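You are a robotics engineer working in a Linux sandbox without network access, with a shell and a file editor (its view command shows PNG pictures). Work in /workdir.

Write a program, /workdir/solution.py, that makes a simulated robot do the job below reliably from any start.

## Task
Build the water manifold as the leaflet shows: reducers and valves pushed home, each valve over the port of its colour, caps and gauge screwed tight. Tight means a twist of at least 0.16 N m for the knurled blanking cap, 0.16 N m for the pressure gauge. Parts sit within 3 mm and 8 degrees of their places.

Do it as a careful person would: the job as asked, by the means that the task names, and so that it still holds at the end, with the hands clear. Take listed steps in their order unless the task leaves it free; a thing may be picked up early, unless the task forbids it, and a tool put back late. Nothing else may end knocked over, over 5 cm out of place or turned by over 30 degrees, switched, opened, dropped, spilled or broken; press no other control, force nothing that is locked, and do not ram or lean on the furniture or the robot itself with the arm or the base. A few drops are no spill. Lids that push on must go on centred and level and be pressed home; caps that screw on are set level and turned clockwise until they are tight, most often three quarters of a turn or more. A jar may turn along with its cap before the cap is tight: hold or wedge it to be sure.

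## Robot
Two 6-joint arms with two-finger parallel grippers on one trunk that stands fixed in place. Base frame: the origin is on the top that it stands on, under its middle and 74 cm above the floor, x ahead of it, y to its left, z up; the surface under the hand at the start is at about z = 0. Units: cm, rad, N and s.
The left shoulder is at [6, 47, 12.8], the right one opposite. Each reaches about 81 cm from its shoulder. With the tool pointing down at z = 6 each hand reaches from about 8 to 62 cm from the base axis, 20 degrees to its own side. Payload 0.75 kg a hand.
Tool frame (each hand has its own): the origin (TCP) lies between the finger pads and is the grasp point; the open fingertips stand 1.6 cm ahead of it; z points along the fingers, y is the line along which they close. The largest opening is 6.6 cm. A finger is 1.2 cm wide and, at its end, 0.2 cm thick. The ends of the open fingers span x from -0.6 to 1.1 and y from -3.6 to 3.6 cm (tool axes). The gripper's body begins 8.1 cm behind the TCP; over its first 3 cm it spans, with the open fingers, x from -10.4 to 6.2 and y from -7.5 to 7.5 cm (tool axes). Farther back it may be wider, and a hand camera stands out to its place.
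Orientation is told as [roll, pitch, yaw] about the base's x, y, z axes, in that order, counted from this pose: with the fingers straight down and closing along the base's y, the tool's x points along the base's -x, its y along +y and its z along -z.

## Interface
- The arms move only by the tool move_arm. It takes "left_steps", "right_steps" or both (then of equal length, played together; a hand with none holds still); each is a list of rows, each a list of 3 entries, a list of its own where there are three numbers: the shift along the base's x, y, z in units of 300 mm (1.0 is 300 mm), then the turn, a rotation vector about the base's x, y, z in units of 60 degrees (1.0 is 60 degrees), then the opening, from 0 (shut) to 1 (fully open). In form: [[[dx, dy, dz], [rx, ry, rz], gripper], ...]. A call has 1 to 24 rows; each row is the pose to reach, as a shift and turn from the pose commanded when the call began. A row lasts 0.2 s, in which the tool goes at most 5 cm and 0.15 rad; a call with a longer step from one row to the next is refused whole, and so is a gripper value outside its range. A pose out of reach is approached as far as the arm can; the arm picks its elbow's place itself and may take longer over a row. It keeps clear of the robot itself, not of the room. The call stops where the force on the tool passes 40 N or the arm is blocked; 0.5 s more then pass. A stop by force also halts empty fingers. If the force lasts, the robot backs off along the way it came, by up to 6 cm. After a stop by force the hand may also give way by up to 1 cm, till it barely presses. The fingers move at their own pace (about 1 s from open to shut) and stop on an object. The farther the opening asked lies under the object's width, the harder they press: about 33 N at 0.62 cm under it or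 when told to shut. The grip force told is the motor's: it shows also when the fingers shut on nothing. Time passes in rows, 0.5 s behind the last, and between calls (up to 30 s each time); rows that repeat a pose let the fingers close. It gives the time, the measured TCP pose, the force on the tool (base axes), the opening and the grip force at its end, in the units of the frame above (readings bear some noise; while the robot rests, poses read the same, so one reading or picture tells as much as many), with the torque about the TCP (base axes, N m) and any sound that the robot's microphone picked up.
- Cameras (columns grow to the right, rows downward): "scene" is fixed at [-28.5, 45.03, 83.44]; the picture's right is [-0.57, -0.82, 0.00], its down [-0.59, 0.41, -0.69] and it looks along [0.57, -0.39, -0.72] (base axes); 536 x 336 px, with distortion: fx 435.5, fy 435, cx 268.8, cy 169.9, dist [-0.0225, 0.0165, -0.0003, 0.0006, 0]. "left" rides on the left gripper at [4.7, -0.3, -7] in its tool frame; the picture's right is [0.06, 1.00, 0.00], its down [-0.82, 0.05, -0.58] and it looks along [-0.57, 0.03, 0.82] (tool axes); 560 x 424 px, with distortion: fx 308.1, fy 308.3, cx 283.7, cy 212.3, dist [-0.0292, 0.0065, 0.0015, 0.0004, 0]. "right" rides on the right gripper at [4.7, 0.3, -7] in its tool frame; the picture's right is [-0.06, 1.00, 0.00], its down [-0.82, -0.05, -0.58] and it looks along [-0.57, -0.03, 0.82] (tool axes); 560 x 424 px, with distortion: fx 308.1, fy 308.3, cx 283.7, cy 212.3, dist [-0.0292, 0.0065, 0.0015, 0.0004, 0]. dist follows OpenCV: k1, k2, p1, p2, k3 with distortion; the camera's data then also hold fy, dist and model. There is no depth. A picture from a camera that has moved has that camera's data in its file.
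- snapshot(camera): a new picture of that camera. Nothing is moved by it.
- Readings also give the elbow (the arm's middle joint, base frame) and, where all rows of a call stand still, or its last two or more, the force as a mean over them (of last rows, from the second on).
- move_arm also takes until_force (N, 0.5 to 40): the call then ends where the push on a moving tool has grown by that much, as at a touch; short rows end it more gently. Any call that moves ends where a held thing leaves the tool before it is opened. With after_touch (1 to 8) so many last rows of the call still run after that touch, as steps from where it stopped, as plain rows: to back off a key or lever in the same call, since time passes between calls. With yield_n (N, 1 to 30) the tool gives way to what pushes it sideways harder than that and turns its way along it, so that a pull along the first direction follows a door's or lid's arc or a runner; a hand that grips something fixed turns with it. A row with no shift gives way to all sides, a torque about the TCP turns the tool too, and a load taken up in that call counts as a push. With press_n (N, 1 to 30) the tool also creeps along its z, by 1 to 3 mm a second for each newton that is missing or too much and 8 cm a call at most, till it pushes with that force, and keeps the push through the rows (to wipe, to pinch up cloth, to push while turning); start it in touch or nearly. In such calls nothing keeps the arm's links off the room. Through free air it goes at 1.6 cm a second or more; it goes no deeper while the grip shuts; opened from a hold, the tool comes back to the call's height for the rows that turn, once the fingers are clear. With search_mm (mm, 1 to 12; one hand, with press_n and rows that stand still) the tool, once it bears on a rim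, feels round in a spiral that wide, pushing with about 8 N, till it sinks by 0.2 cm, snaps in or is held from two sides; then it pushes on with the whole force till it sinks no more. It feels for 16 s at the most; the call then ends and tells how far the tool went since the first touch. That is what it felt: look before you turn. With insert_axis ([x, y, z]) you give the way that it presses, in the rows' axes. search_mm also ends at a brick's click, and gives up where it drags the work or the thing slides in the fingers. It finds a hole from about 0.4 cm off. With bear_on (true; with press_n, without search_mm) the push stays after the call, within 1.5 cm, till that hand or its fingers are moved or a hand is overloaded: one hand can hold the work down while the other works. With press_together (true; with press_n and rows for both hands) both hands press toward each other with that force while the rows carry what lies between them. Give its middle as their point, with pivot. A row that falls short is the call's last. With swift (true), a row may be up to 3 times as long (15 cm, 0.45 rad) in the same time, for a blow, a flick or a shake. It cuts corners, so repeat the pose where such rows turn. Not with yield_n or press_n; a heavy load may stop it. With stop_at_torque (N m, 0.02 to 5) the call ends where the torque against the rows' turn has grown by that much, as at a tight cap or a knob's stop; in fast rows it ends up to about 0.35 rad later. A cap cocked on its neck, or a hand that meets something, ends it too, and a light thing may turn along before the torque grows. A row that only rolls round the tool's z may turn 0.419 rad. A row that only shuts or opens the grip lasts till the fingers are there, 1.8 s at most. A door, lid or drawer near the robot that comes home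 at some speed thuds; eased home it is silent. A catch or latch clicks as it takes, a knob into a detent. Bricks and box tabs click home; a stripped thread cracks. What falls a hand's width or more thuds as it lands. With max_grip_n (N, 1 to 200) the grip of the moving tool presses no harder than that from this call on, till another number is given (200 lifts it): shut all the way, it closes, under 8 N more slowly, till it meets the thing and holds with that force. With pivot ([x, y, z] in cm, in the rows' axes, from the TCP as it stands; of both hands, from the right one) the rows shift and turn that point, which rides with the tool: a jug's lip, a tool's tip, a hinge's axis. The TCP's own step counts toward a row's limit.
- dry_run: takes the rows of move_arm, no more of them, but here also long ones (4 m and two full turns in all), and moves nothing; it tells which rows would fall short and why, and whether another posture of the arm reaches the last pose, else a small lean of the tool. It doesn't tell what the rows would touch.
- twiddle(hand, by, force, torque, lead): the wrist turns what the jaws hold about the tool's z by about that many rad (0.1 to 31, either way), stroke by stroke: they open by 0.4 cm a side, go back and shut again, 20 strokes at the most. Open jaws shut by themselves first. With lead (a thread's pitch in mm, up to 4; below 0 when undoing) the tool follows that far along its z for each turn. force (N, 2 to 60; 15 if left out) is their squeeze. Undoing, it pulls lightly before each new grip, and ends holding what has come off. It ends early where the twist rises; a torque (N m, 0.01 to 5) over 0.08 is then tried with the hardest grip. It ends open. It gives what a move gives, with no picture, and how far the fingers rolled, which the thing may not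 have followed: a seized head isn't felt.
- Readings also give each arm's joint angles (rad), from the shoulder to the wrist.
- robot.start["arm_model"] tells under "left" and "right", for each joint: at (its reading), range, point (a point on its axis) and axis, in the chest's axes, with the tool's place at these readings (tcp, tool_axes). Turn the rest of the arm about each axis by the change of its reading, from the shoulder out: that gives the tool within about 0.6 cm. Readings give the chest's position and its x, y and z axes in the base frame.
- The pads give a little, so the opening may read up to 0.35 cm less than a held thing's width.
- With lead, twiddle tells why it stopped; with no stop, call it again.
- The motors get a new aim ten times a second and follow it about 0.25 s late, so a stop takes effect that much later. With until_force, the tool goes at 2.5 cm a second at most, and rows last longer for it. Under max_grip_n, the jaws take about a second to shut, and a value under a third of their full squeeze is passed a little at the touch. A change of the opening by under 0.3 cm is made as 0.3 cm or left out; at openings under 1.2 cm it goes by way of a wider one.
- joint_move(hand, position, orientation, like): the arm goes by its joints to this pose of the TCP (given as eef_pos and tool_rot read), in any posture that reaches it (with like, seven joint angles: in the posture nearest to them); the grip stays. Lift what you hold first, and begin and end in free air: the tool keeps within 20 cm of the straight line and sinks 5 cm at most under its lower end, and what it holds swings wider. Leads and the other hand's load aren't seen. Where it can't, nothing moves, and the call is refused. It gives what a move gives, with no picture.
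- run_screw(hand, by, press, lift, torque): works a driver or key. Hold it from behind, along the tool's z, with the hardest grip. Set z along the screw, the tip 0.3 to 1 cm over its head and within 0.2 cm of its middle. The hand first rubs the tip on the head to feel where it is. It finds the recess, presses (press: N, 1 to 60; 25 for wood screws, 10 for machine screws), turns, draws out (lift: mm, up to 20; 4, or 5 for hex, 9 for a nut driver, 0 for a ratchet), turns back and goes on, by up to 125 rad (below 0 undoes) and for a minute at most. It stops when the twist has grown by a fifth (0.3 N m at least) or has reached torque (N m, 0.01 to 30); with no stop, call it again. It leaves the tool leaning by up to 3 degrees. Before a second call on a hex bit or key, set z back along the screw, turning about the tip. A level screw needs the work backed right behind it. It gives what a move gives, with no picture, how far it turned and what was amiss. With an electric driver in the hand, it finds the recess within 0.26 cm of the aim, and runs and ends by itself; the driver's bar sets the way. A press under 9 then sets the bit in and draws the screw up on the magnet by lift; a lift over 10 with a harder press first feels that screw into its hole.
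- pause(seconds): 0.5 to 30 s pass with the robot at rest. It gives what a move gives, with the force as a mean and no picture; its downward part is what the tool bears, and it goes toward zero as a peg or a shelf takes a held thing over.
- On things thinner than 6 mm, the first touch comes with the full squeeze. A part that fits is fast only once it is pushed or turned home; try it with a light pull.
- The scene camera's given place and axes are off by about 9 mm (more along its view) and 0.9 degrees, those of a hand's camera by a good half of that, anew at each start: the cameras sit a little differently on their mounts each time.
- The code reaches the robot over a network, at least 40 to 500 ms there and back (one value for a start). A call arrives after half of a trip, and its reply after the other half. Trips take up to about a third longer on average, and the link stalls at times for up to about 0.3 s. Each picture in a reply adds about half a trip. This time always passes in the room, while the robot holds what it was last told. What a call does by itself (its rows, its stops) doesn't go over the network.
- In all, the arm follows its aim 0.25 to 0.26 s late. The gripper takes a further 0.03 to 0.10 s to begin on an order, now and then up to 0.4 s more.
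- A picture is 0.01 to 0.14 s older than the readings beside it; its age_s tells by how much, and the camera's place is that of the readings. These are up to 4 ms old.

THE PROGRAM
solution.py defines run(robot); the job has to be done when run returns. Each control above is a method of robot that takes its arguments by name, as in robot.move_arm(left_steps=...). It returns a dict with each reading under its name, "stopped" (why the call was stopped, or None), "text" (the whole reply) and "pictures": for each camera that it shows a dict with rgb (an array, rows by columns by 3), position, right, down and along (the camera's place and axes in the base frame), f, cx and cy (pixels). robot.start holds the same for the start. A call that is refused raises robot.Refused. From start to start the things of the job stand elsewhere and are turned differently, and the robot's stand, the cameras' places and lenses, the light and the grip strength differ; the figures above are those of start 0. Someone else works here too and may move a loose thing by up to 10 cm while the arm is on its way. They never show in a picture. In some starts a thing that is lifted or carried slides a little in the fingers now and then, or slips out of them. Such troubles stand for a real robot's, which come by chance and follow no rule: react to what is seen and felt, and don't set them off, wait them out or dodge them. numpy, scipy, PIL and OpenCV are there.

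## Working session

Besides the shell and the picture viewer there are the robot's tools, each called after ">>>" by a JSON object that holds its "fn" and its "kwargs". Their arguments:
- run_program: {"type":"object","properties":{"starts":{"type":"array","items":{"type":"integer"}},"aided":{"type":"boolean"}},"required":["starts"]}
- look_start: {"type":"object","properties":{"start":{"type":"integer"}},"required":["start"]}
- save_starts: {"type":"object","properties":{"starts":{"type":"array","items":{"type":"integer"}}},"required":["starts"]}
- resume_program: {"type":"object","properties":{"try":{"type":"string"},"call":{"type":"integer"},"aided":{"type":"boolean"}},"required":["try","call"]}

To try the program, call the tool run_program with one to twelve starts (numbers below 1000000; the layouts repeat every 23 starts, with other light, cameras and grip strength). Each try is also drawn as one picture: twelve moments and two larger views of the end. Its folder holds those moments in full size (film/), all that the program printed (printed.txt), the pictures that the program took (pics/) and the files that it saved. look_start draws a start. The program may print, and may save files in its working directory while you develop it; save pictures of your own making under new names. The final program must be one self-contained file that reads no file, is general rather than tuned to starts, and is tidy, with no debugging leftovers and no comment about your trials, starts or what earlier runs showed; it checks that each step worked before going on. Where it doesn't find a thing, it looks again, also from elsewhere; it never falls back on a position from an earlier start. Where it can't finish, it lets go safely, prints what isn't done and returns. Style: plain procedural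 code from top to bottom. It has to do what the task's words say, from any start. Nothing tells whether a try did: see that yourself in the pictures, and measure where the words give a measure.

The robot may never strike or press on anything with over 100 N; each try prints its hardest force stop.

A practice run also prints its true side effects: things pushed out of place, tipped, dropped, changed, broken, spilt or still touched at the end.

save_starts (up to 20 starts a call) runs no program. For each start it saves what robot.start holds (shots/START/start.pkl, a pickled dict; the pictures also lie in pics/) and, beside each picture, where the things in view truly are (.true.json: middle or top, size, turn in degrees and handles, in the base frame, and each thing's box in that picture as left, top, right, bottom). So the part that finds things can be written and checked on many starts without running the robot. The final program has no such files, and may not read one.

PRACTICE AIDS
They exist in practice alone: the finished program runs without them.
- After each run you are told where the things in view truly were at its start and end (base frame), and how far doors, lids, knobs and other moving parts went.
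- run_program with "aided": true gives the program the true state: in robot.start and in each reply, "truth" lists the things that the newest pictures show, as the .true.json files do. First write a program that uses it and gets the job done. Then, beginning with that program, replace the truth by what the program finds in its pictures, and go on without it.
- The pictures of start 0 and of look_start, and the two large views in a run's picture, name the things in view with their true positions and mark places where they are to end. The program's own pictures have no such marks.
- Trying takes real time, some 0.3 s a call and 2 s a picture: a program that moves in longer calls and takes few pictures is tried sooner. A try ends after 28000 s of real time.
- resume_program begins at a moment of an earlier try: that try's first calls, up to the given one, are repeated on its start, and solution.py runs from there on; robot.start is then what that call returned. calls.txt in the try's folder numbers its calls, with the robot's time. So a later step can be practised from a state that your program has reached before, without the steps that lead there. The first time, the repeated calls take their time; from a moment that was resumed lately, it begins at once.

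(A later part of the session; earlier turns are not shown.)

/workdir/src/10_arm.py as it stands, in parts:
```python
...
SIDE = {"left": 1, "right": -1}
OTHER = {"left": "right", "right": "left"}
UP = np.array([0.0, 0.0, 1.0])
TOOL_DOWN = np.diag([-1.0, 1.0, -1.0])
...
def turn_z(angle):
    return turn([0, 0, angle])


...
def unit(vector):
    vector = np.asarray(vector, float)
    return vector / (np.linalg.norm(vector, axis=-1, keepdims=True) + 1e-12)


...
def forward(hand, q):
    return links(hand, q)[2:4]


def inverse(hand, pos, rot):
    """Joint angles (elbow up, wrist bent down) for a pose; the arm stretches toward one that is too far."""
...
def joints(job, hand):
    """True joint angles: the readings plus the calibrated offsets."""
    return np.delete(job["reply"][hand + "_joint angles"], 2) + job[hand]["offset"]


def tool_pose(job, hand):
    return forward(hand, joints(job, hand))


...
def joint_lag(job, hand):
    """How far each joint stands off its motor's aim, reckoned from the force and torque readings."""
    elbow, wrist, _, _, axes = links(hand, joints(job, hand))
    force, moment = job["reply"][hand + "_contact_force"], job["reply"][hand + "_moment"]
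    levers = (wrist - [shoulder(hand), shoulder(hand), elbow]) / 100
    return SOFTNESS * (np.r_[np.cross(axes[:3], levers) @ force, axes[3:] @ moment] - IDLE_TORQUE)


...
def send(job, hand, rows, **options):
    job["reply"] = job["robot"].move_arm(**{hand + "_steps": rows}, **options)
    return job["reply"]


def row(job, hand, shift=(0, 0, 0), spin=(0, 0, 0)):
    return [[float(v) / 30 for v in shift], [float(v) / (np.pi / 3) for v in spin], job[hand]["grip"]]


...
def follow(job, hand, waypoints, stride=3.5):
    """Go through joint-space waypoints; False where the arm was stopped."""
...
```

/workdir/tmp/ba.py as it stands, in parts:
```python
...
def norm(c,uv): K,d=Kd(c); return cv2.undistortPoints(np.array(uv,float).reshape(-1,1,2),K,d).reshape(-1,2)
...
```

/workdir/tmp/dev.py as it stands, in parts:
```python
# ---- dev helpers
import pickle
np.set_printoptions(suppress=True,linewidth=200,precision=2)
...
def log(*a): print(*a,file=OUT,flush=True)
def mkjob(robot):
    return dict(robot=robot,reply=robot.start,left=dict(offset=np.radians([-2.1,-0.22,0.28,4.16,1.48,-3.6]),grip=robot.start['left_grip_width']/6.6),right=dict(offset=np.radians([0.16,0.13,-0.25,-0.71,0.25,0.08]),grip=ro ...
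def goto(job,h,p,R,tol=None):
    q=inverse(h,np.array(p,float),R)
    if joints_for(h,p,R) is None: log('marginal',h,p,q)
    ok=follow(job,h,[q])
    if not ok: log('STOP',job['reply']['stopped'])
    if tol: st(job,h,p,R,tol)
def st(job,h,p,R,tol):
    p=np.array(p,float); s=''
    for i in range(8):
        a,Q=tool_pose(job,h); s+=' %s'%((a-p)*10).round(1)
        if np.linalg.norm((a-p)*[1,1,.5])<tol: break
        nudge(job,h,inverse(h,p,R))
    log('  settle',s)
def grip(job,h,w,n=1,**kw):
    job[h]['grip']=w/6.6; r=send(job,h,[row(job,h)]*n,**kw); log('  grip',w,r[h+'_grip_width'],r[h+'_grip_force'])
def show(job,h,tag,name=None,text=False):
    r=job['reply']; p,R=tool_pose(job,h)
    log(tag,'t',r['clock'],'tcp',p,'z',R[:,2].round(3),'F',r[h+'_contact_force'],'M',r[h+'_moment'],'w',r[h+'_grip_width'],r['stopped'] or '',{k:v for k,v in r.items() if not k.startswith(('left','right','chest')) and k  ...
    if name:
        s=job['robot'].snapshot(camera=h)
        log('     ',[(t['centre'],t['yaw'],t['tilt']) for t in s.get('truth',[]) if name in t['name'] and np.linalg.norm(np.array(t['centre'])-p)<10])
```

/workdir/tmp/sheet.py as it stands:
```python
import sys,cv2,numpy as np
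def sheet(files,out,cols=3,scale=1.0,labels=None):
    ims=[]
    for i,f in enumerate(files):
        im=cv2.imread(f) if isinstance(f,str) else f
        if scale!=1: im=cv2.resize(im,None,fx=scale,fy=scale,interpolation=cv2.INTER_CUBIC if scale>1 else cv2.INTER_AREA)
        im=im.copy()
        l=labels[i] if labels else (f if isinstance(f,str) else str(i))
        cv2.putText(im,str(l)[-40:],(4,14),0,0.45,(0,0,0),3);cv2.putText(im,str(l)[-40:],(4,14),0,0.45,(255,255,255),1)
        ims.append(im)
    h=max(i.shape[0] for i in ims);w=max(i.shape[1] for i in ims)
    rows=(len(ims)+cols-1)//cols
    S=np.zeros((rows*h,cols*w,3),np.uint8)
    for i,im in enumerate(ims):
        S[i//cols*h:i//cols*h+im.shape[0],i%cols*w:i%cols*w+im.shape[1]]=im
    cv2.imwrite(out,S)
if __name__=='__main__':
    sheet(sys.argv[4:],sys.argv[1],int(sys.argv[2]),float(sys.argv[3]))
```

View /workdir/tmp/a.png

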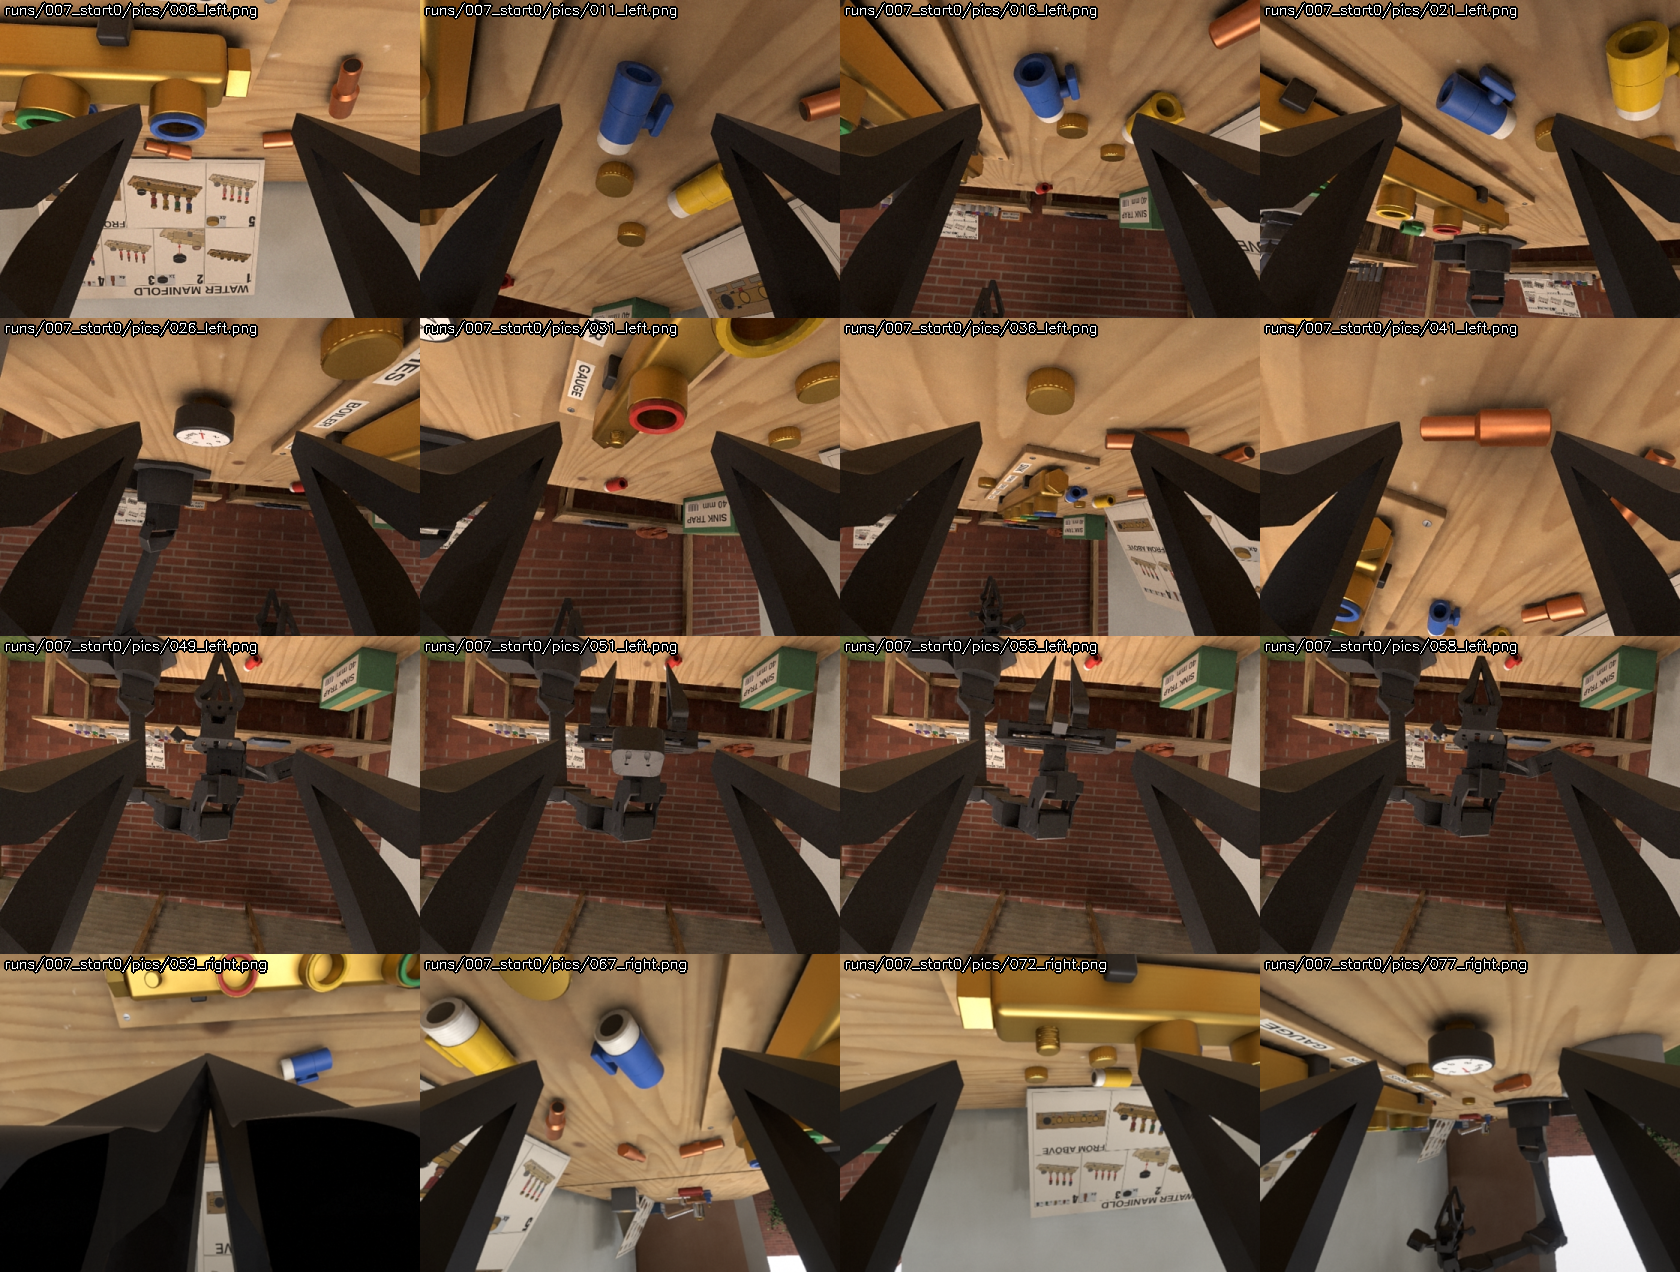

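```bash
cd /workdir; head -20 runs/010_start0/calls.txt | cut -c1-150; python3 - <<'E'
s=open('tmp/dev.py').read()
s=s.replace("'clock','stopped')","'clock','stopped','arm_model')").replace("import pickle","import pickle,time\nT0=time.time()").replace("log(tag,'t',r['clock'],","log(tag,'t',r['clock'],'real',int(time.time()-T0),")
open('tmp/dev.py','w').write(s)
E
cat > tmp/t.py <<'E'
def roll(job,h,by,step=.4,down=0,**kw):
    q=joints(job,h)-job[h]['offset']-joint_lag(job,h); z=forward(h,q)[1][:,2]
    n=int(np.ceil(abs(by)/step))
    return send(job,h,[row(job,h,z*down*(k+1)/n,z*by*(k+1)/n) for k in range(n)],**kw)
def run(robot):
    job=mkjob(robot); h='right'; D=TOOL_DOWN
    show(job,h,'start','gauge')
    grip(job,h,5.8); z=8.3
    log(job['reply']['right_joint angles'])
    for k in range(10):
        q=joints(job,h)[5]
        roll(job,h,-(2.7-q) if k else -1.2,.14 if k==0 else .14*2) if 0 else None
        R=turn_z(np.radians(140))@D
        goto(job,h,[28,-15,z+.1],R,.15); grip(job,h,0,max_grip_n=15); show(job,h,'gripped q5 %.2f'%joints(job,h)[5])
        for i in range(2):
            try: r=roll(job,h,2.5,.25,.03,stop_at_torque=.3)
            except robot.Refused as e:
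                log('refused',e); r=roll(job,h,2.5,.14,.03,stop_at_torque=.3)
            show(job,h,'  turned q5 %.2f'%joints(job,h)[5])
            if r['stopped']: break
        show(job,h,'after','gauge')
        if r['stopped']:
            log(r['text'])
            for i in range(4):
                r=roll(job,h,.06,.02); show(job,h,'  more %.3f'%joints(job,h)[5],'gauge' if i==3 else None)
            break
        grip(job,h,5.8); z-=.1
    grip(job,h,6.6); goto(job,h,[28,-15,18],D); show(job,h,'end','gauge')
E
cat src/10_arm.py tmp/dev.py tmp/t.py > solution.py
```

```text
1 2.9 s move_arm
2 4.6 s move_arm
3 5.8 s move_arm
4 8.0 s move_arm
5 8.3 s snapshot
6 10.3 s move_arm
7 10.8 s snapshot
8 12.5 s move_arm
9 12.8 s snapshot
10 15.9 s move_arm
11 17.1 s move_arm
12 18.2 s move_arm
13 19.4 s move_arm
14 20.6 s move_arm
15 20.8 s snapshot
16 23.3 s move_arm
17 23.6 s snapshot
18 90.2 s twiddle
19 90.4 s snapshot
20 156.5 s twiddle
```

>>> {"fn": "resume_program", "kwargs": {"try": "010_start0", "call": 16, "aided": true}}

```text
start 0: the program ran to its end; ended at 154 s after 55 calls; force stops 0; side effects: none; picture: runs/012_start0/film.png
truly, at the start (base frame, cm): copper reducer middle [10.8, 10.4, 1.1], turned 46.0 degrees; blue valve middle [39.3, 0.8, 1.2], turned 13.0 degrees; knurled blanking cap middle [21.3, -1.5, 0.8], turned 160.0 degrees; copper reducer middle [32.4, 27.4, 1.1], turned -153.0 degrees; green valve middle [2.4, -22.9, 1.2], turned 8.0 degrees; knurled blanking cap middle [21.5, 30.0, 0.8], turned -108.0 degrees; copper reducer middle [49.5, 10.2, 1.1], turned -122.0 degrees; yellow valve middle [48.8, -2.5, 1.2], turned -7.0 degrees; knurled blanking cap middle [41.7, -6.2, 0.8], turned -88.0 degrees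; copper reducer middle [44.0, 27.2, 1.1], turned 107.0 degrees; red valve middle [39.0, -46.9, 1.2], turned -20.0 degrees; knurled blanking cap middle [48.2, -13.7, 0.8], turned 163.0 degrees; pressure gauge middle [14.2, -10.6, 1.6], turned -129.0 degrees; leaflet middle [65.9, 6.6, 13.3], turned -89.0 degrees
truly, at the end (base frame, cm): copper reducer middle [10.8, 10.4, 1.1], turned 46.0 degrees; blue valve middle [39.3, 0.8, 1.2], turned 13.0 degrees; knurled blanking cap middle [21.3, -1.5, 0.8], turned 160.0 degrees; copper reducer middle [32.4, 27.4, 1.1], turned -153.0 degrees; green valve middle [2.4, -22.9, 1.2], turned 8.0 degrees; knurled blanking cap middle [21.5, 30.0, 0.8], turned -108.0 degrees; copper reducer middle [49.5, 10.2, 1.1], turned -122.0 degrees; yellow valve middle [48.8, -2.5, 1.2], turned -7.0 degrees; knurled blanking cap middle [41.7, -6.2, 0.8], turned -88.0 degrees; copper reducer middle [44.0, 27.2, 1.1], turned 107.0 degrees; red valve middle [39.0, -46.9, 1.2], turned -20.0 degrees; knurled blanking cap middle [48.2, -13.7, 0.8], turned 163.0 degrees; pressure gauge middle [28.0, -15.0, 6.6], turned 171.0 degrees; leaflet middle [65.9, 6.6, 13.3], turned -89.0 degrees
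```

```bash
cd /workdir; cat $(ls -d runs/* | tail -1)/out.txt | cut -c1-220
```

```text
start t 23.3 real 4 tcp [ 27.87 -15.05   8.46] z [-0. -0. -1.] F [-1.4, -1.3, 14.4] M [-0.27, 0.37, -0.01] w 4.8  {}
      [([28.0, -15.0, 7.1], 171.0, 0)]
  grip 5.8 5.82 0.1
[0.967, 0.19, 0.0, 1.819, 0.014, 1.133, 0.962]
  settle  [-0.4 -0.2 -5.6] [ 0.3 -0.8  0.9]
  grip 0 4.86 13.1
gripped q5 -1.48 t 34.3 real 32 tcp [ 28.06 -15.03   8.54] z [ 0. -0. -1.] F [8.4, 10.5, 0.4] M [-0.38, 0.3, 0.0] w 4.86  {}
  turned q5 1.03 t 37.2 real 40 tcp [ 27.94 -15.02   8.53] z [-0.01 -0.04 -1.  ] F [-1.1, -1.1, -1.7] M [0.06, -0.02, 0.09] w 4.89  {}
  turned q5 3.05 t 39.8 real 48 tcp [ 27.98 -14.94   8.67] z [-0.   -0.06 -1.  ] F [-1.4, -1.7, -1.3] M [0.33, -0.32, 0.12] w 4.86  {}
after t 39.8 real 48 tcp [ 27.98 -14.94   8.67] z [-0.   -0.06 -1.  ] F [-1.4, -1.7, -1.3] M [0.33, -0.32, 0.12] w 4.86  {}
      [([28.0, -15.0, 7.0], -84.0, 0)]
  grip 5.8 5.85 0.0
  settle  [ 0.6 -0.   2.9] [-0.3 -0.2  0.5]
  grip 0 4.92 12.6
gripped q5 -1.48 t 54.1 real 81 tcp [ 28.02 -15.01   8.38] z [-0.    0.01 -1.  ] F [7.1, 8.8, -0.2] M [-0.1, 0.17, 0.01] w 4.92  {}
  turned q5 1.02 t 56.9 real 90 tcp [ 27.93 -15.03   8.34] z [-0.   -0.03 -1.  ] F [-2.7, -3.4, -6.1] M [0.16, -0.36, 0.14] w 4.92  {}
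  turned q5 3.05 t 59.4 real 99 tcp [ 28.   -14.95   8.38] z [-0.01 -0.03 -1.  ] F [-1.8, -1.6, -6.2] M [0.4, -0.28, 0.1] w 4.92  {}
after t 59.4 real 99 tcp [ 28.   -14.95   8.38] z [-0.01 -0.03 -1.  ] F [-1.8, -1.6, -6.2] M [0.4, -0.28, 0.1] w 4.92  {}
      [([28.0, -15.0, 7.0], 18.0, 0)]
  grip 5.8 5.82 0.1
  settle  [-1.4 -0.2 -0.6]
  grip 0 4.89 13.1
gripped q5 -1.49 t 73.3 real 133 tcp [ 27.91 -14.95   8.14] z [-0.03 -0.01 -1.  ] F [-0.9, -1.0, -0.8] M [-0.11, 0.04, 0.0] w 4.89  {}
  turned q5 1.01 t 76.1 real 142 tcp [ 28.15 -15.03   8.23] z [-0.03 -0.04 -1.  ] F [-3.9, -7.9, 0.0] M [0.76, -0.3, 0.07] w 4.89  {}
  turned q5 3.05 t 78.9 real 151 tcp [ 28.03 -15.04   8.41] z [-0.04 -0.08 -1.  ] F [-3.9, -6.9, -0.2] M [0.29, 0.03, 0.13] w 4.86  {}
after t 78.9 real 151 tcp [ 28.03 -15.04   8.41] z [-0.04 -0.08 -1.  ] F [-3.9, -6.9, -0.2] M [0.29, 0.03, 0.13] w 4.86  {}
      [([28.0, -15.0, 6.9], 121.0, 0)]
  grip 5.8 5.85 0.0
  settle  [ 1.5  0.5 -2.7] [-1.1 -0.9  0.1]
  grip 0 4.92 12.6
gripped q5 -1.48 t 93.4 real 184 tcp [ 28.   -14.99   8.11] z [ 0.    0.01 -1.  ] F [9.0, 13.6, 0.1] M [-0.57, 0.52, -0.02] w 4.92  {}
  turned q5 1.03 t 96.3 real 193 tcp [ 27.98 -15.02   8.16] z [ 0.01 -0.02 -1.  ] F [-3.0, -3.6, -6.5] M [0.38, -0.3, 0.04] w 4.92  {}
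  turned q5 3.06 t 98.8 real 205 tcp [ 28.03 -15.02   8.18] z [ 0.01 -0.02 -1.  ] F [1.2, 0.7, -2.8] M [0.15, -0.42, 0.11] w 4.92  {}
after t 98.8 real 205 tcp [ 28.03 -15.02   8.18] z [ 0.01 -0.02 -1.  ] F [1.2, 0.7, -2.8] M [0.15, -0.42, 0.11] w 4.92  {}
      [([28.0, -15.0, 6.8], -137.0, 0)]
  grip 5.8 5.82 0.1
  settle  [-1.1 -0.9 -1.3] [ 0.7 -0.3 -0.4]
  grip 0 4.86 13.3
gripped q5 -1.48 t 113.4 real 238 tcp [ 28.05 -15.06   8.  ] z [-0.  0. -1.] F [6.8, 9.6, 0.0] M [-0.32, 0.36, -0.02] w 4.86  {}
  turned q5 1.03 t 116.4 real 257 tcp [ 27.98 -14.96   7.98] z [-0.   -0.03 -1.  ] F [0.2, -0.5, -2.9] M [0.12, -0.11, 0.08] w 4.89  {}
  turned q5 3.05 t 119.0 real 270 tcp [ 28.01 -14.92   8.05] z [-0.01 -0.04 -1.  ] F [-3.1, -4.2, -5.8] M [0.38, -0.36, 0.09] w 4.86  {}
after t 119.0 real 270 tcp [ 28.01 -14.92   8.05] z [-0.01 -0.04 -1.  ] F [-3.1, -4.2, -5.8] M [0.38, -0.36, 0.09] w 4.86  {}
      [([28.0, -15.0, 6.7], -36.0, 0)]
  grip 5.8 5.76 0.0
  settle  [-1.8 -1.8 -2.8] [-0.6 -0.9 -0.9]
  grip 0 4.89 15.6
gripped q5 -1.48 t 134.4 real 302 tcp [ 28.   -15.     7.89] z [-0.  0. -1.] F [7.3, 8.6, -0.4] M [-0.32, 0.33, -0.02] w 4.89  {}
  turned q5 1.01 t 137.1 real 319 tcp [ 27.99 -15.     7.89] z [ 0.   -0.03 -1.  ] F [-2.1, -4.6, -6.4] M [0.28, -0.31, 0.27] w 4.92  {}
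  turned q5 2.29 t 139.8 real 327 tcp [ 27.36 -12.97   8.09] z [ 0.01  0.02 -1.  ] F [2.2, 4.6, 0.3] M [0.23, -0.33, -0.14] w 3.75 stopped in row 6 (right hand): the torque grew by the amount asked; the commanded pose is
after t 139.8 real 327 tcp [ 27.36 -12.97   8.09] z [ 0.01  0.02 -1.  ] F [2.2, 4.6, 0.3] M [0.23, -0.33, -0.14] w 3.75 stopped in row 6 (right hand): the torque grew by the amount asked; the commanded pose is now the me
      [([28.0, -15.0, 6.6], 171.0, 0)]
clock: 139.8
left_eef_pos: [40.51, 37.84, 24.18]
left_tool_rot: [0.003, 0.01, -0.002]
left_contact_force: [0.0, 0.5, 0.5]
left_moment: [-0.01, 0.03, -0.01]
left_grip_width: 6.6
left_grip_force: 0.2
left_joint angles: [0.26, 0.0, 0.0, 1.525, -0.002, 1.628, 0.257]
left_elbow: [11.81, 45.51, 42.81]
right_eef_pos: [27.28, -13.02, 8.02]
right_tool_rot: [0.014, 0.021, -1.283]
right_contact_force: [2.2, 4.6, 0.3]
right_moment: [0.23, -0.33, -0.14]
right_grip_width: 3.75
right_grip_force: 14.6
right_joint angles: [1.009, 0.223, 0.0, 1.785, 0.009, 1.108, 2.286]
right_elbow: [12.7, -36.49, 40.7]
right joints allow a turn about the tool's z of: [0.698, -5.236]
chest position: [0.01, -0.0, 12.8]
chest axes: [[1.0, -0.0001, 0.0], [0.0001, 1.0, 0.0], [0.0, 0.0, 1.0]]
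stopped in row 6 (right hand): the torque grew by the amount asked; the commanded pose is now the measured one
  more 2.305 t 141.7 real 334 tcp [ 27.4  -12.97   8.09] z [ 0.02  0.02 -1.  ] F [1.1, 0.7, -0.5] M [-0.11, 0.4, 0.24] w 3.66  {}
  more 2.357 t 143.6 real 339 tcp [ 27.48 -12.85   8.04] z [ 0.02  0.02 -1.  ] F [4.6, 5.2, -1.8] M [0.18, 0.25, 0.29] w 3.51  {}
  more 2.420 t 145.5 real 344 tcp [ 27.55 -12.73   8.05] z [ 0.02  0.03 -1.  ] F [5.0, 6.6, -2.0] M [0.43, 0.0, 0.28] w 3.36  {}
  more 2.474 t 147.4 real 348 tcp [ 27.71 -12.63   8.  ] z [ 0.03  0.03 -1.  ] F [9.7, 12.4, -1.4] M [-0.29, 0.19, 0.45] w 3.18  {}
      [([28.0, -15.0, 6.6], 171.0, 0)]
  grip 6.6 6.57 0.1
end t 153.0 real 361 tcp [ 28.03 -14.91  17.38] z [-0.04 -0.02 -1.  ] F [0.7, 2.1, -6.7] M [0.37, -0.17, -0.05] w 6.57  {}
      []
```

```bash
cd /workdir; ls -la --time-style=full-iso runs/005_start0 runs/005_start23 runs/004_start0 | cut -c24-; tail -2 runs/005_start0/calls.txt; for d in 005_start0 005_start23; do ls -la --time-style=full-iso runs/$d/pics | sed -n '4p;20p;$p' | cut -c24-; done
```

```text
nt    4096 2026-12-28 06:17:37.756736379 +0000 .
nt    4096 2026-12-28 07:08:06.604600357 +0000 ..
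nt     420 1970-01-01 00:00:00.000000000 +0000 calls.txt
nt    4096 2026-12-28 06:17:37.740736380 +0000 film
nt 1372450 1970-01-01 00:00:00.000000000 +0000 film.png
nt    4096 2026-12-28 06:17:26.208482533 +0000 pics
nt    5029 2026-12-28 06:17:22.936737045 +0000 printed.txt
nt    2738 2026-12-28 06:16:30.771747738 +0000 solution.py



nt     4096 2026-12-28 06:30:37.492701362 +0000 .
nt     4096 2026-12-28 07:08:06.604600357 +0000 ..
nt     1911 1970-01-01 00:00:00.000000000 +0000 calls.txt
nt     4096 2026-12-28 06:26:58.204711210 +0000 film
nt  1566019 1970-01-01 00:00:00.000000000 +0000 film.png
nt 34518749 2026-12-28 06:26:44.436711828 +0000 log.pkl
nt  2258384 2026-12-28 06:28:22.757631025 +0000 log.pkl.m.npy
nt     4834 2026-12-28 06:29:59.675897678 +0000 log.pkl.pose
nt     4800 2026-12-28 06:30:37.494534421 +0000 log.pkl.pose2
nt     4096 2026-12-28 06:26:40.171646971 +0000 pics
nt     6552 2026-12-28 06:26:38.300712104 +0000 printed.txt
nt     3905 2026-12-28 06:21:16.535520868 +0000 solution.py



nt     4096 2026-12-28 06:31:11.000699857 +0000 .
nt     4096 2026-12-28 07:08:06.604600357 +0000 ..
nt     1900 1970-01-01 00:00:00.000000000 +0000 calls.txt
nt     4096 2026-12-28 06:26:40.128712022 +0000 film
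nt  1593905 1970-01-01 00:00:00.000000000 +0000 film.png
nt 34514024 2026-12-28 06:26:26.784712621 +0000 log.pkl
nt  2907824 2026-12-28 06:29:13.914384184 +0000 log.pkl.m.npy
nt     4834 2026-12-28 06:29:40.434602164 +0000 log.pkl.pose
nt     4800 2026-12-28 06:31:11.004445539 +0000 log.pkl.pose2
nt     4096 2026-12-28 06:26:24.531587633 +0000 pics
nt     6599 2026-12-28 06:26:23.220712781 +0000 printed.txt
nt     3905 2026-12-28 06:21:17.499468199 +0000 solution.py
98 163.8 s snapshot
99 165.7 s move_arm
t    272 1970-01-01 00:00:00.000000000 +0000 000_left.json
t    272 1970-01-01 00:00:00.000000000 +0000 018_left.json
t 303903 1970-01-01 00:00:00.000000000 +0000 123_right.png
t    272 1970-01-01 00:00:00.000000000 +0000 000_left.json
t    274 1970-01-01 00:00:00.000000000 +0000 016_left.json
t 370415 1970-01-01 00:00:00.000000000 +0000 119_right.png
```

```bash
cd /workdir; cat > tmp/ho.py <<'E'
import sys; sys.path.insert(0,'/workdir/tmp')
exec(open('/workdir/src/10_arm.py').read())
np.set_printoptions(suppress=True,linewidth=200,precision=2)
def frame(z,x):
    z=unit(z); x=unit(np.array(x)-z*(z@x)); return np.c_[x,np.cross(z,x),z]
def ho(X,H,az,tilt,sx,sy):
    Y=OTHER[X]; t=turn_z(np.radians(az))@np.array([0,-SIDE[X],0.])   # from X toward Y
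    al=np.radians(tilt); a=t*np.sin(al)+UP*np.cos(al); zx=t*np.cos(al)-UP*np.sin(al)
    RX=frame(zx,sx*a); RY=frame(-a,sy*RX[:,1])
    return inverse(X,H-1.5*a,RX),inverse(Y,H+2.5*a,RY)
if __name__=='__main__':
  for H in ([16,0,14],[28,0,24],[39,0,14]):
    for az in (-30,0,30):
      for tilt in (35,45):
        print(H,az,tilt,*ho('left',np.array(H,float),az,tilt,1,1))
E
python3 tmp/ho.py
```

```text
[16, 0, 14] -30 35 [1.05 0.21 1.95 1.23 0.85 1.28] [ 1.47  0.06  1.85 -0.38  0.7   2.22]
[16, 0, 14] -30 45 [1.09 0.19 1.86 0.93 0.84 1.58] [ 1.51  0.01  2.01 -0.71  0.51  2.55]
[16, 0, 14] 0 35 [1.25 0.05 2.17 1.63 0.26 1.32] [1.29 0.04 1.87 0.27 0.65 1.12]
[16, 0, 14] 0 45 [1.27 0.05 2.05 0.68 0.34 2.27] [ 1.26 -0.01  2.03  0.56  0.42  0.83]
[16, 0, 14] 30 35 [ 1.53  0.07  2.14 -1.52  0.39 -1.34] [1.14 0.17 1.71 0.6  0.97 0.35]
[16, 0, 14] 30 45 [ 1.5   0.07  2.03 -0.82  0.44 -2.04] [1.08 0.14 1.83 0.87 0.9  0.08]
[28, 0, 24] -30 35 [0.81 0.31 1.44 0.98 1.24 1.59] [ 1.16  0.1   1.45 -0.08  0.98  1.71]
[28, 0, 24] -30 45 [0.85 0.32 1.33 0.77 1.28 1.75] [ 1.17  0.01  1.66 -0.14  0.7   1.76]
[28, 0, 24] 0 35 [0.93 0.07 1.77 0.91 0.66 1.94] [1.   0.16 1.38 0.36 1.1  0.92]
[28, 0, 24] 0 45 [0.97 0.11 1.63 0.59 0.81 2.25] [0.96 0.08 1.57 0.55 0.89 0.73]
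[28, 0, 24] 30 35 [ 1.18  0.    1.86 -0.32  0.34 -2.77] [0.9  0.35 1.1  0.57 1.46 0.38]
[28, 0, 24] 30 45 [ 1.17  0.04  1.71 -0.15  0.61 -2.93] [0.84 0.31 1.25 0.76 1.36 0.23]
[39, 0, 14] -30 35 [0.66 0.69 1.15 1.   1.31 1.42] [0.93 0.33 1.47 0.1  0.74 1.4 ]
[39, 0, 14] -30 45 [0.69 0.67 1.08 0.8  1.32 1.56] [0.92 0.26 1.66 0.2  0.44 1.3 ]
[39, 0, 14] 0 35 [0.73 0.42 1.62 1.16 0.73 1.53] [0.8  0.43 1.31 0.5  0.99 0.61]
[39, 0, 14] 0 45 [0.77 0.42 1.51 0.81 0.78 1.87] [0.76 0.38 1.48 0.76 0.84 0.36]
[39, 0, 14] 30 35 [0.92 0.3  1.81 0.96 0.13 2.12] [0.74 0.67 0.91 0.6  1.44 0.17]
[39, 0, 14] 30 45 [0.93 0.32 1.68 0.24 0.37 2.84] [0.68 0.65 1.03 0.79 1.38 0.04]
```

```bash
cd /workdir; cat >> tmp/dev.py <<'E'
def frame(z,x):
    z=unit(z); x=unit(np.array(x)-z*(z@x)); return np.c_[x,np.cross(z,x),z]
def roll(job,h,by,step=.4,down=0,**kw):
    q=joints(job,h)-job[h]['offset']-joint_lag(job,h); z=forward(h,q)[1][:,2]
    n=int(np.ceil(abs(by)/step))
    return send(job,h,[row(job,h,z*down*(k+1)/n,z*by*(k+1)/n) for k in range(n)],**kw)
def tr(job,h,name,near=None):
    s=job['robot'].snapshot(camera=h); p=tool_pose(job,h)[0] if near is None else near
    T=sorted([t for t in s['truth'] if name in t['name']],key=lambda t:np.linalg.norm(np.array(t['centre'])-p))
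    log('     truth',[(t['centre'],t['yaw'],t['tilt']) for t in T[:1]]); return T[0]
def line(job,h,p,R,stride=1.5):
    p0=tool_pose(job,h)[0]; n=int(np.linalg.norm(p-p0)/3)+1
    return follow(job,h,[inverse(h,p0+(p-p0)*(k+1)/n,R) for k in range(n)],stride)
def ho(X,H,az,tilt):
    t=turn_z(np.radians(az))@np.array([0,-SIDE[X],0.]); al=np.radians(tilt); a=t*np.sin(al)+UP*np.cos(al); zx=t*np.cos(al)-UP*np.sin(al)
    return frame(zx,a),a
def last(job): return job['reply']['text'].split('\n')[-1]
E
cat > tmp/t.py <<'E'
def run(robot):
    job=mkjob(robot); D=TOOL_DOWN; X,Y='left','right'
    c=np.array([32.4,27.4,1.1]); a=turn_z(np.radians(-153))[:,0]
    R=frame(-UP,a); p=c-1.8*a; p[2]=2.0
    job[X]['grip']=4.5/6.6
    goto(job,X,p+4*UP,R,.2); line(job,X,p,R); st(job,X,p,R,.15); grip(job,X,0); show(job,X,'picked','reducer')
    line(job,X,p+14*UP,R,3)
    H=np.array([30,0,22.]); RX,a=ho(X,H,-25,45)
    goto(job,X,H-1.8*a-.9*RX[:,2],RX); show(job,X,'present','reducer')
    RY=frame(-a,RX[:,1]); job[Y]['grip']=3.6/6.6
    goto(job,Y,H+10*a,RY); t=tr(job,Y,'reducer'); H=np.array(t['centre'])
    line(job,Y,H+6.5*a,RY); st(job,Y,H+6.5*a,RY,.15); show(job,Y,'before','reducer')
    line(job,Y,H+2.9*a,RY); st(job,Y,H+2.9*a,RY,.15); show(job,Y,'at','reducer'); grip(job,Y,0); show(job,Y,'closed','reducer')
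    grip(job,X,4.5); p,R=tool_pose(job,X); line(job,X,p-7*R[:,2],R,2); show(job,Y,'alone','reducer')
    goto(job,X,[30,30,24],D)
    port=np.array([28,-8,7.4]); goto(job,Y,port+10*UP,D,.2); t=tr(job,Y,'reducer')
    off=np.array(t['centre'])-tool_pose(job,Y)[0]; log('off',off)
    st(job,Y,port+(3.7+.4)*UP-off,D,.08); show(job,Y,'over','reducer')
    for f,n in ((5,6),(10,6),(20,6),(30,8)):
        send(job,Y,[row(job,Y)]*n,press_n=f); show(job,Y,'press %d'%f,'reducer'); log(last(job))
    for k in range(3):
        send(job,Y,[row(job,Y,[0,0,-.25])]*2); show(job,Y,'push','reducer'); log(last(job))
E
cat src/10_arm.py tmp/dev.py tmp/t.py > solution.py
```

```text
(no output)
```

>>> {"fn": "run_program", "kwargs": {"starts": [0], "aided": true}}

```text
start 0: the program ran to its end; ended at 74 s after 55 calls; force stops 0; side effects: none; picture: runs/013_start0/film.png
truly, at the start (base frame, cm): copper reducer middle [10.8, 10.4, 1.1], turned 46.0 degrees; blue valve middle [39.3, 0.8, 1.2], turned 13.0 degrees; knurled blanking cap middle [21.3, -1.5, 0.8], turned 160.0 degrees; copper reducer middle [32.4, 27.4, 1.1], turned -153.0 degrees; green valve middle [2.4, -22.9, 1.2], turned 8.0 degrees; knurled blanking cap middle [21.5, 30.0, 0.8], turned -108.0 degrees; copper reducer middle [49.5, 10.2, 1.1], turned -122.0 degrees; yellow valve middle [48.8, -2.5, 1.2], turned -7.0 degrees; knurled blanking cap middle [41.7, -6.2, 0.8], turned -88.0 degrees; copper reducer middle [44.0, 27.2, 1.1], turned 107.0 degrees; red valve middle [39.0, -46.9, 1.2], turned -20.0 degrees; knurled blanking cap middle [48.2, -13.7, 0.8], turned 163.0 degrees; pressure gauge middle [14.2, -10.6, 1.6], turned -129.0 degrees; leaflet middle [65.9, 6.6, 13.3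], turned -89.0 degrees
truly, at the end (base frame, cm): copper reducer middle [10.8, 10.4, 1.1], turned 46.0 degrees; blue valve middle [39.3, 0.8, 1.2], turned 13.0 degrees; knurled blanking cap middle [21.3, -1.5, 0.8], turned 160.0 degrees; copper reducer middle [42.3, -15.7, 1.1], turned -34.0 degrees; green valve middle [2.4, -22.9, 1.2], turned 8.0 degrees; knurled blanking cap middle [21.5, 30.0, 0.8], turned -108.0 degrees; copper reducer middle [49.5, 10.2, 1.1], turned -122.0 degrees; yellow valve middle [48.8, -2.5, 1.2], turned -7.0 degrees; knurled blanking cap middle [41.7, -6.2, 0.8], turned -88.0 degrees; copper reducer middle [44.0, 27.2, 1.1], turned 107.0 degrees; knurled blanking cap middle [49.2, -14.5, 0.8], turned 152.0 degrees; pressure gauge middle [14.2, -10.6, 1.6], turned -129.0 degrees
```

```bash
cd /workdir; d=$(ls -d runs/* | tail -1); cat $d/out.txt | cut -c1-260; python3 tmp/sheet.py tmp/a.png 4 0.7 $(ls $d/pics/*.png | grep -v /000_)
```

```text
  settle  [-1.   2.   8.2] [-0.9 -2.  -1.8] [0.2 1.1 1.3]
  settle  [ 2.1 -1.   4.4] [-0.2  0.  -0.8]
  grip 0 2.04 32.9
picked t 9.1 real 19 tcp [33.95 28.24  1.82] z [-0.  0. -1.] F [3.8, -2.0, 5.9] M [0.17, 0.36, 0.05] w 2.04  {}
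      [([32.4, 27.2, 1.1], -63.0, 90)]
present t 14.7 real 38 tcp [32.71  3.61 19.79] z [-0.27 -0.6  -0.76] F [-10.5, 23.3, -8.9] M [0.22, -0.38, -0.28] w 2.04  {}
      [([31.7, 1.8, 20.8], 54.0, 48)]
     truth [([30.0, 0.6, 22.1], 54.0, 22)]
  settle  [-2.5 -2.6  2.2] [ 0.   0.4 -1.3]
before t 21.2 real 58 tcp [28.06 -3.53 26.57] z [ 0.3   0.64 -0.71] F [-6.3, -7.7, -3.2] M [-0.38, 0.1, 0.02] w 3.63  {}
      [([30.0, 0.5, 22.2], 54.0, 22)]
  settle  [ 2.9 -4.8 12. ] [ 4.8 -0.2 10.5] [ 4.8 -0.2  8.1] [ 3.4 -0.9  4.8] [ 2.4 -0.7  3.5] [ 1.4 -0.4  3. ] [ 1.1 -0.6  1. ]
at t 30.8 real 91 tcp [29.24 -1.32 24.25] z [ 0.3   0.64 -0.7 ] F [3.2, -4.6, 21.9] M [-0.02, -0.1, -0.11] w 3.75  {}
      [([30.7, 1.4, 20.9], 54.0, 15)]
  grip 0 0.0 25.5
closed t 32.8 real 98 tcp [27.03 -0.5  21.34] z [ 0.25  0.61 -0.75] F [-0.5, 0.4, 3.4] M [0.18, -0.23, 0.04] w 0.0  {}
      [([30.1, 0.6, 20.8], 52.0, 25)]
  grip 4.5 4.47 0.1
alone t 36.8 real 110 tcp [27.01 -0.54 21.26] z [ 0.25  0.61 -0.75] F [-0.1, -0.1, 2.1] M [0.17, -0.21, 0.05] w 0.0  {}
      []
  settle  [-1.8 -1.9  3.2] [ 0.3 -0.  -2. ]
     truth [([42.3, -15.7, 1.1], -34.0, 90)]
off [ 14.27  -7.7  -16.1 ]
  settle  [ 143.  -77. -104.] [ 0.7  3.4 -0.3] [-1.4  1.9 -3.3] [-1.  -0.9  3.5] [ 1.6 -0.2 -3.8] [ 1.8 -0.5 -0.4] [-0.3  0.8  0.3] [-2.4  1.7 -1.7]
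over t 58.6 real 157 tcp [13.85 -0.49 27.7 ] z [ 0. -0. -1.] F [4.6, 26.0, 11.3] M [-0.32, 0.1, 0.08] w 0.0  {}
      []
press 5 t 61.0 real 163 tcp [13.85 -0.48 25.96] z [ 0.01 -0.   -1.  ] F [4.4, 24.5, 10.4] M [-0.36, 0.13, 0.04] w 0.0  {}
      []
chest axes: [[1.0, 0.0, 0.0], [0.0, 1.0, 0.0], [0.0, 0.0, 1.0]]
press 10 t 63.3 real 168 tcp [13.86 -0.46 23.42] z [ 0.01 -0.   -1.  ] F [3.6, 23.1, 8.1] M [-0.35, 0.1, 0.01] w 0.0  {}
      []
chest axes: [[1.0, 0.0, 0.0], [0.0, 1.0, 0.0], [0.0, 0.0, 1.0]]
press 20 t 65.7 real 174 tcp [13.87 -0.42 19.83] z [ 0.01 -0.   -1.  ] F [3.3, 21.4, 5.1] M [-0.38, 0.14, -0.01] w 0.0  {}
      []
chest axes: [[1.0, 0.0, 0.0], [0.0, 1.0, 0.0], [0.0, 0.0, 1.0]]
press 30 t 68.5 real 180 tcp [13.97 -0.36 15.43] z [ 0.01  0.01 -1.  ] F [2.9, 13.5, 3.9] M [-0.34, 0.14, -0.02] w 0.0  {}
      []
chest axes: [[1.0, 0.0, 0.0], [0.0, 1.0, 0.0], [0.0, 0.0, 1.0]]
push t 70.1 real 183 tcp [14.   -0.42 15.13] z [ 0.01  0.   -1.  ] F [1.8, 14.7, 3.8] M [-0.36, 0.1, 0.01] w 0.0  {}
      []
chest axes: [[1.0, 0.0, 0.0], [0.0, 1.0, 0.0], [0.0, 0.0, 1.0]]
push t 71.7 real 187 tcp [13.98 -0.53 14.9 ] z [ 0.01  0.   -1.  ] F [2.9, 15.3, 3.2] M [-0.36, 0.17, -0.01] w 0.0  {}
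      []
chest axes: [[1.0, 0.0, 0.0], [0.0, 1.0, 0.0], [0.0, 0.0, 1.0]]
push t 73.2 real 191 tcp [13.99 -0.46 14.81] z [ 0.01  0.01 -1.  ] F [2.9, 13.3, 3.1] M [-0.37, 0.12, -0.01] w 0.0  {}
      []
chest axes: [[1.0, 0.0, 0.0], [0.0, 1.0, 0.0], [0.0, 0.0, 1.0]]
```

View /workdir/tmp/a.png

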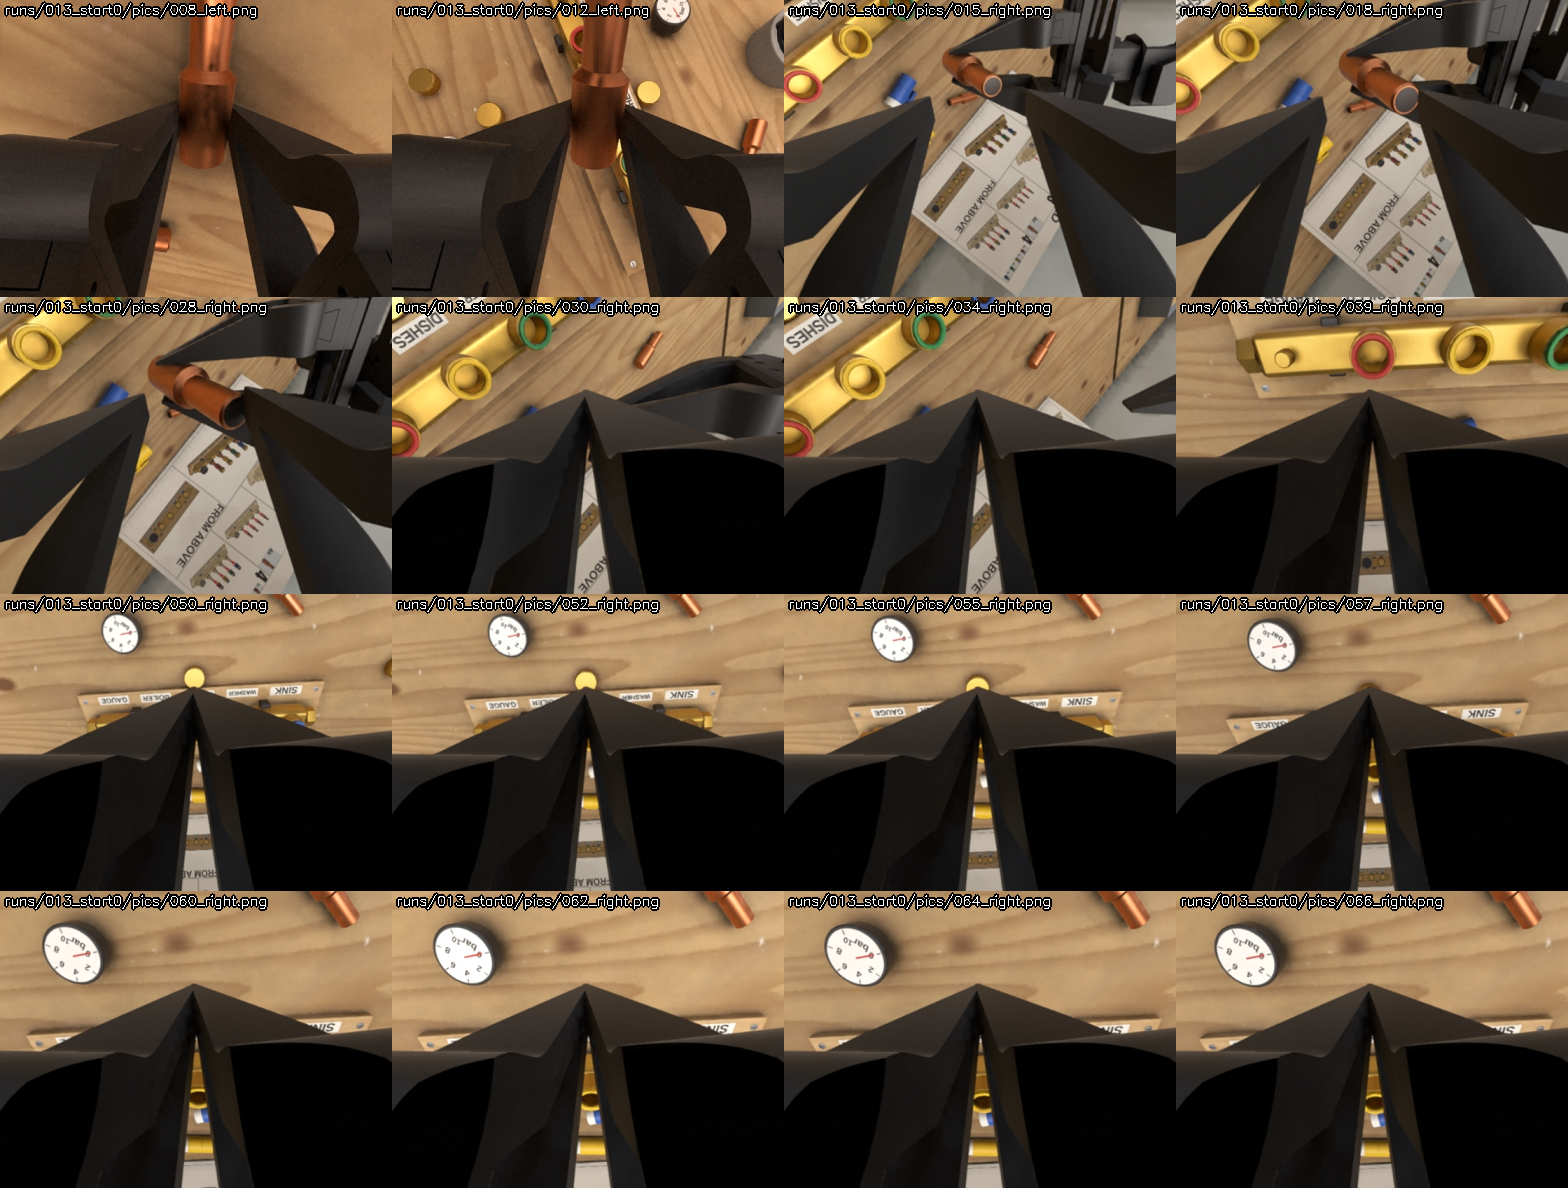

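```bash
cd /workdir; sed -i 's/^    job\[X\]\[.grip.\]=4.5\/6.6$/    job[X]["grip"]=4.5\/6.6; goto(job,Y,[26,-22,26],D)/' tmp/t.py; sed -i "s/; show(job,Y,'at','reducer'); grip/; show(job,Y,'at'); grip/; s/show(job,X,'picked','reducer')/show(job,X,'picked')/; s/; log(last(job))//" tmp/t.py; cat src/10_arm.py tmp/dev.py tmp/t.py > solution.py; grep -n '26,-22' solution.py
```

```text
222:    job[X]["grip"]=4.5/6.6; goto(job,Y,[26,-22,26],D)
```

>>> {"fn": "run_program", "kwargs": {"starts": [0], "aided": true}}

```text
start 0: the program ran to its end; ended at 68 s after 51 calls; force stops 1, the hardest at 45 N; side effects: manifold stem2 is still touched; picture: runs/014_start0/film.png
truly, at the start (base frame, cm): copper reducer middle [10.8, 10.4, 1.1], turned 46.0 degrees; blue valve middle [39.3, 0.8, 1.2], turned 13.0 degrees; knurled blanking cap middle [21.3, -1.5, 0.8], turned 160.0 degrees; copper reducer middle [32.4, 27.4, 1.1], turned -153.0 degrees; green valve middle [2.4, -22.9, 1.2], turned 8.0 degrees; knurled blanking cap middle [21.5, 30.0, 0.8], turned -108.0 degrees; copper reducer middle [49.5, 10.2, 1.1], turned -122.0 degrees; yellow valve middle [48.8, -2.5, 1.2], turned -7.0 degrees; knurled blanking cap middle [41.7, -6.2, 0.8], turned -88.0 degrees; copper reducer middle [44.0, 27.2, 1.1], turned 107.0 degrees; red valve middle [39.0, -46.9, 1.2], turned -20.0 degrees; knurled blanking cap middle [48.2, -13.7, 0.8], turned 163.0 degrees; pressure gauge middle [14.2, -10.6, 1.6], turned -129.0 degrees; leaflet middle [65.9, 6.6, 13.3], turned -89.0 degrees
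truly, at the end (base frame, cm): copper reducer middle [10.8, 10.4, 1.1], turned 46.0 degrees; blue valve middle [39.3, 0.8, 1.2], turned 13.0 degrees; knurled blanking cap middle [21.3, -1.5, 0.8], turned 160.0 degrees; copper reducer middle [28.0, -8.0, 8.7], turned 82.0 degrees; green valve middle [2.4, -22.9, 1.2], turned 8.0 degrees; knurled blanking cap middle [21.5, 30.0, 0.8], turned -108.0 degrees; copper reducer middle [49.5, 10.2, 1.1], turned -122.0 degrees; yellow valve middle [48.8, -2.5, 1.2], turned -7.0 degrees; knurled blanking cap middle [41.7, -6.2, 0.8], turned -88.0 degrees; copper reducer middle [44.0, 27.2, 1.1], turned 107.0 degrees; red valve middle [39.0, -46.9, 1.2], turned -20.0 degrees; knurled blanking cap middle [48.2, -13.7, 0.8], turned 163.0 degrees; pressure gauge middle [14.2, -10.6, 1.6], turned -129.0 degrees; leaflet middle [65.9, 6.6, 13.3], turned -89.0 degrees
```

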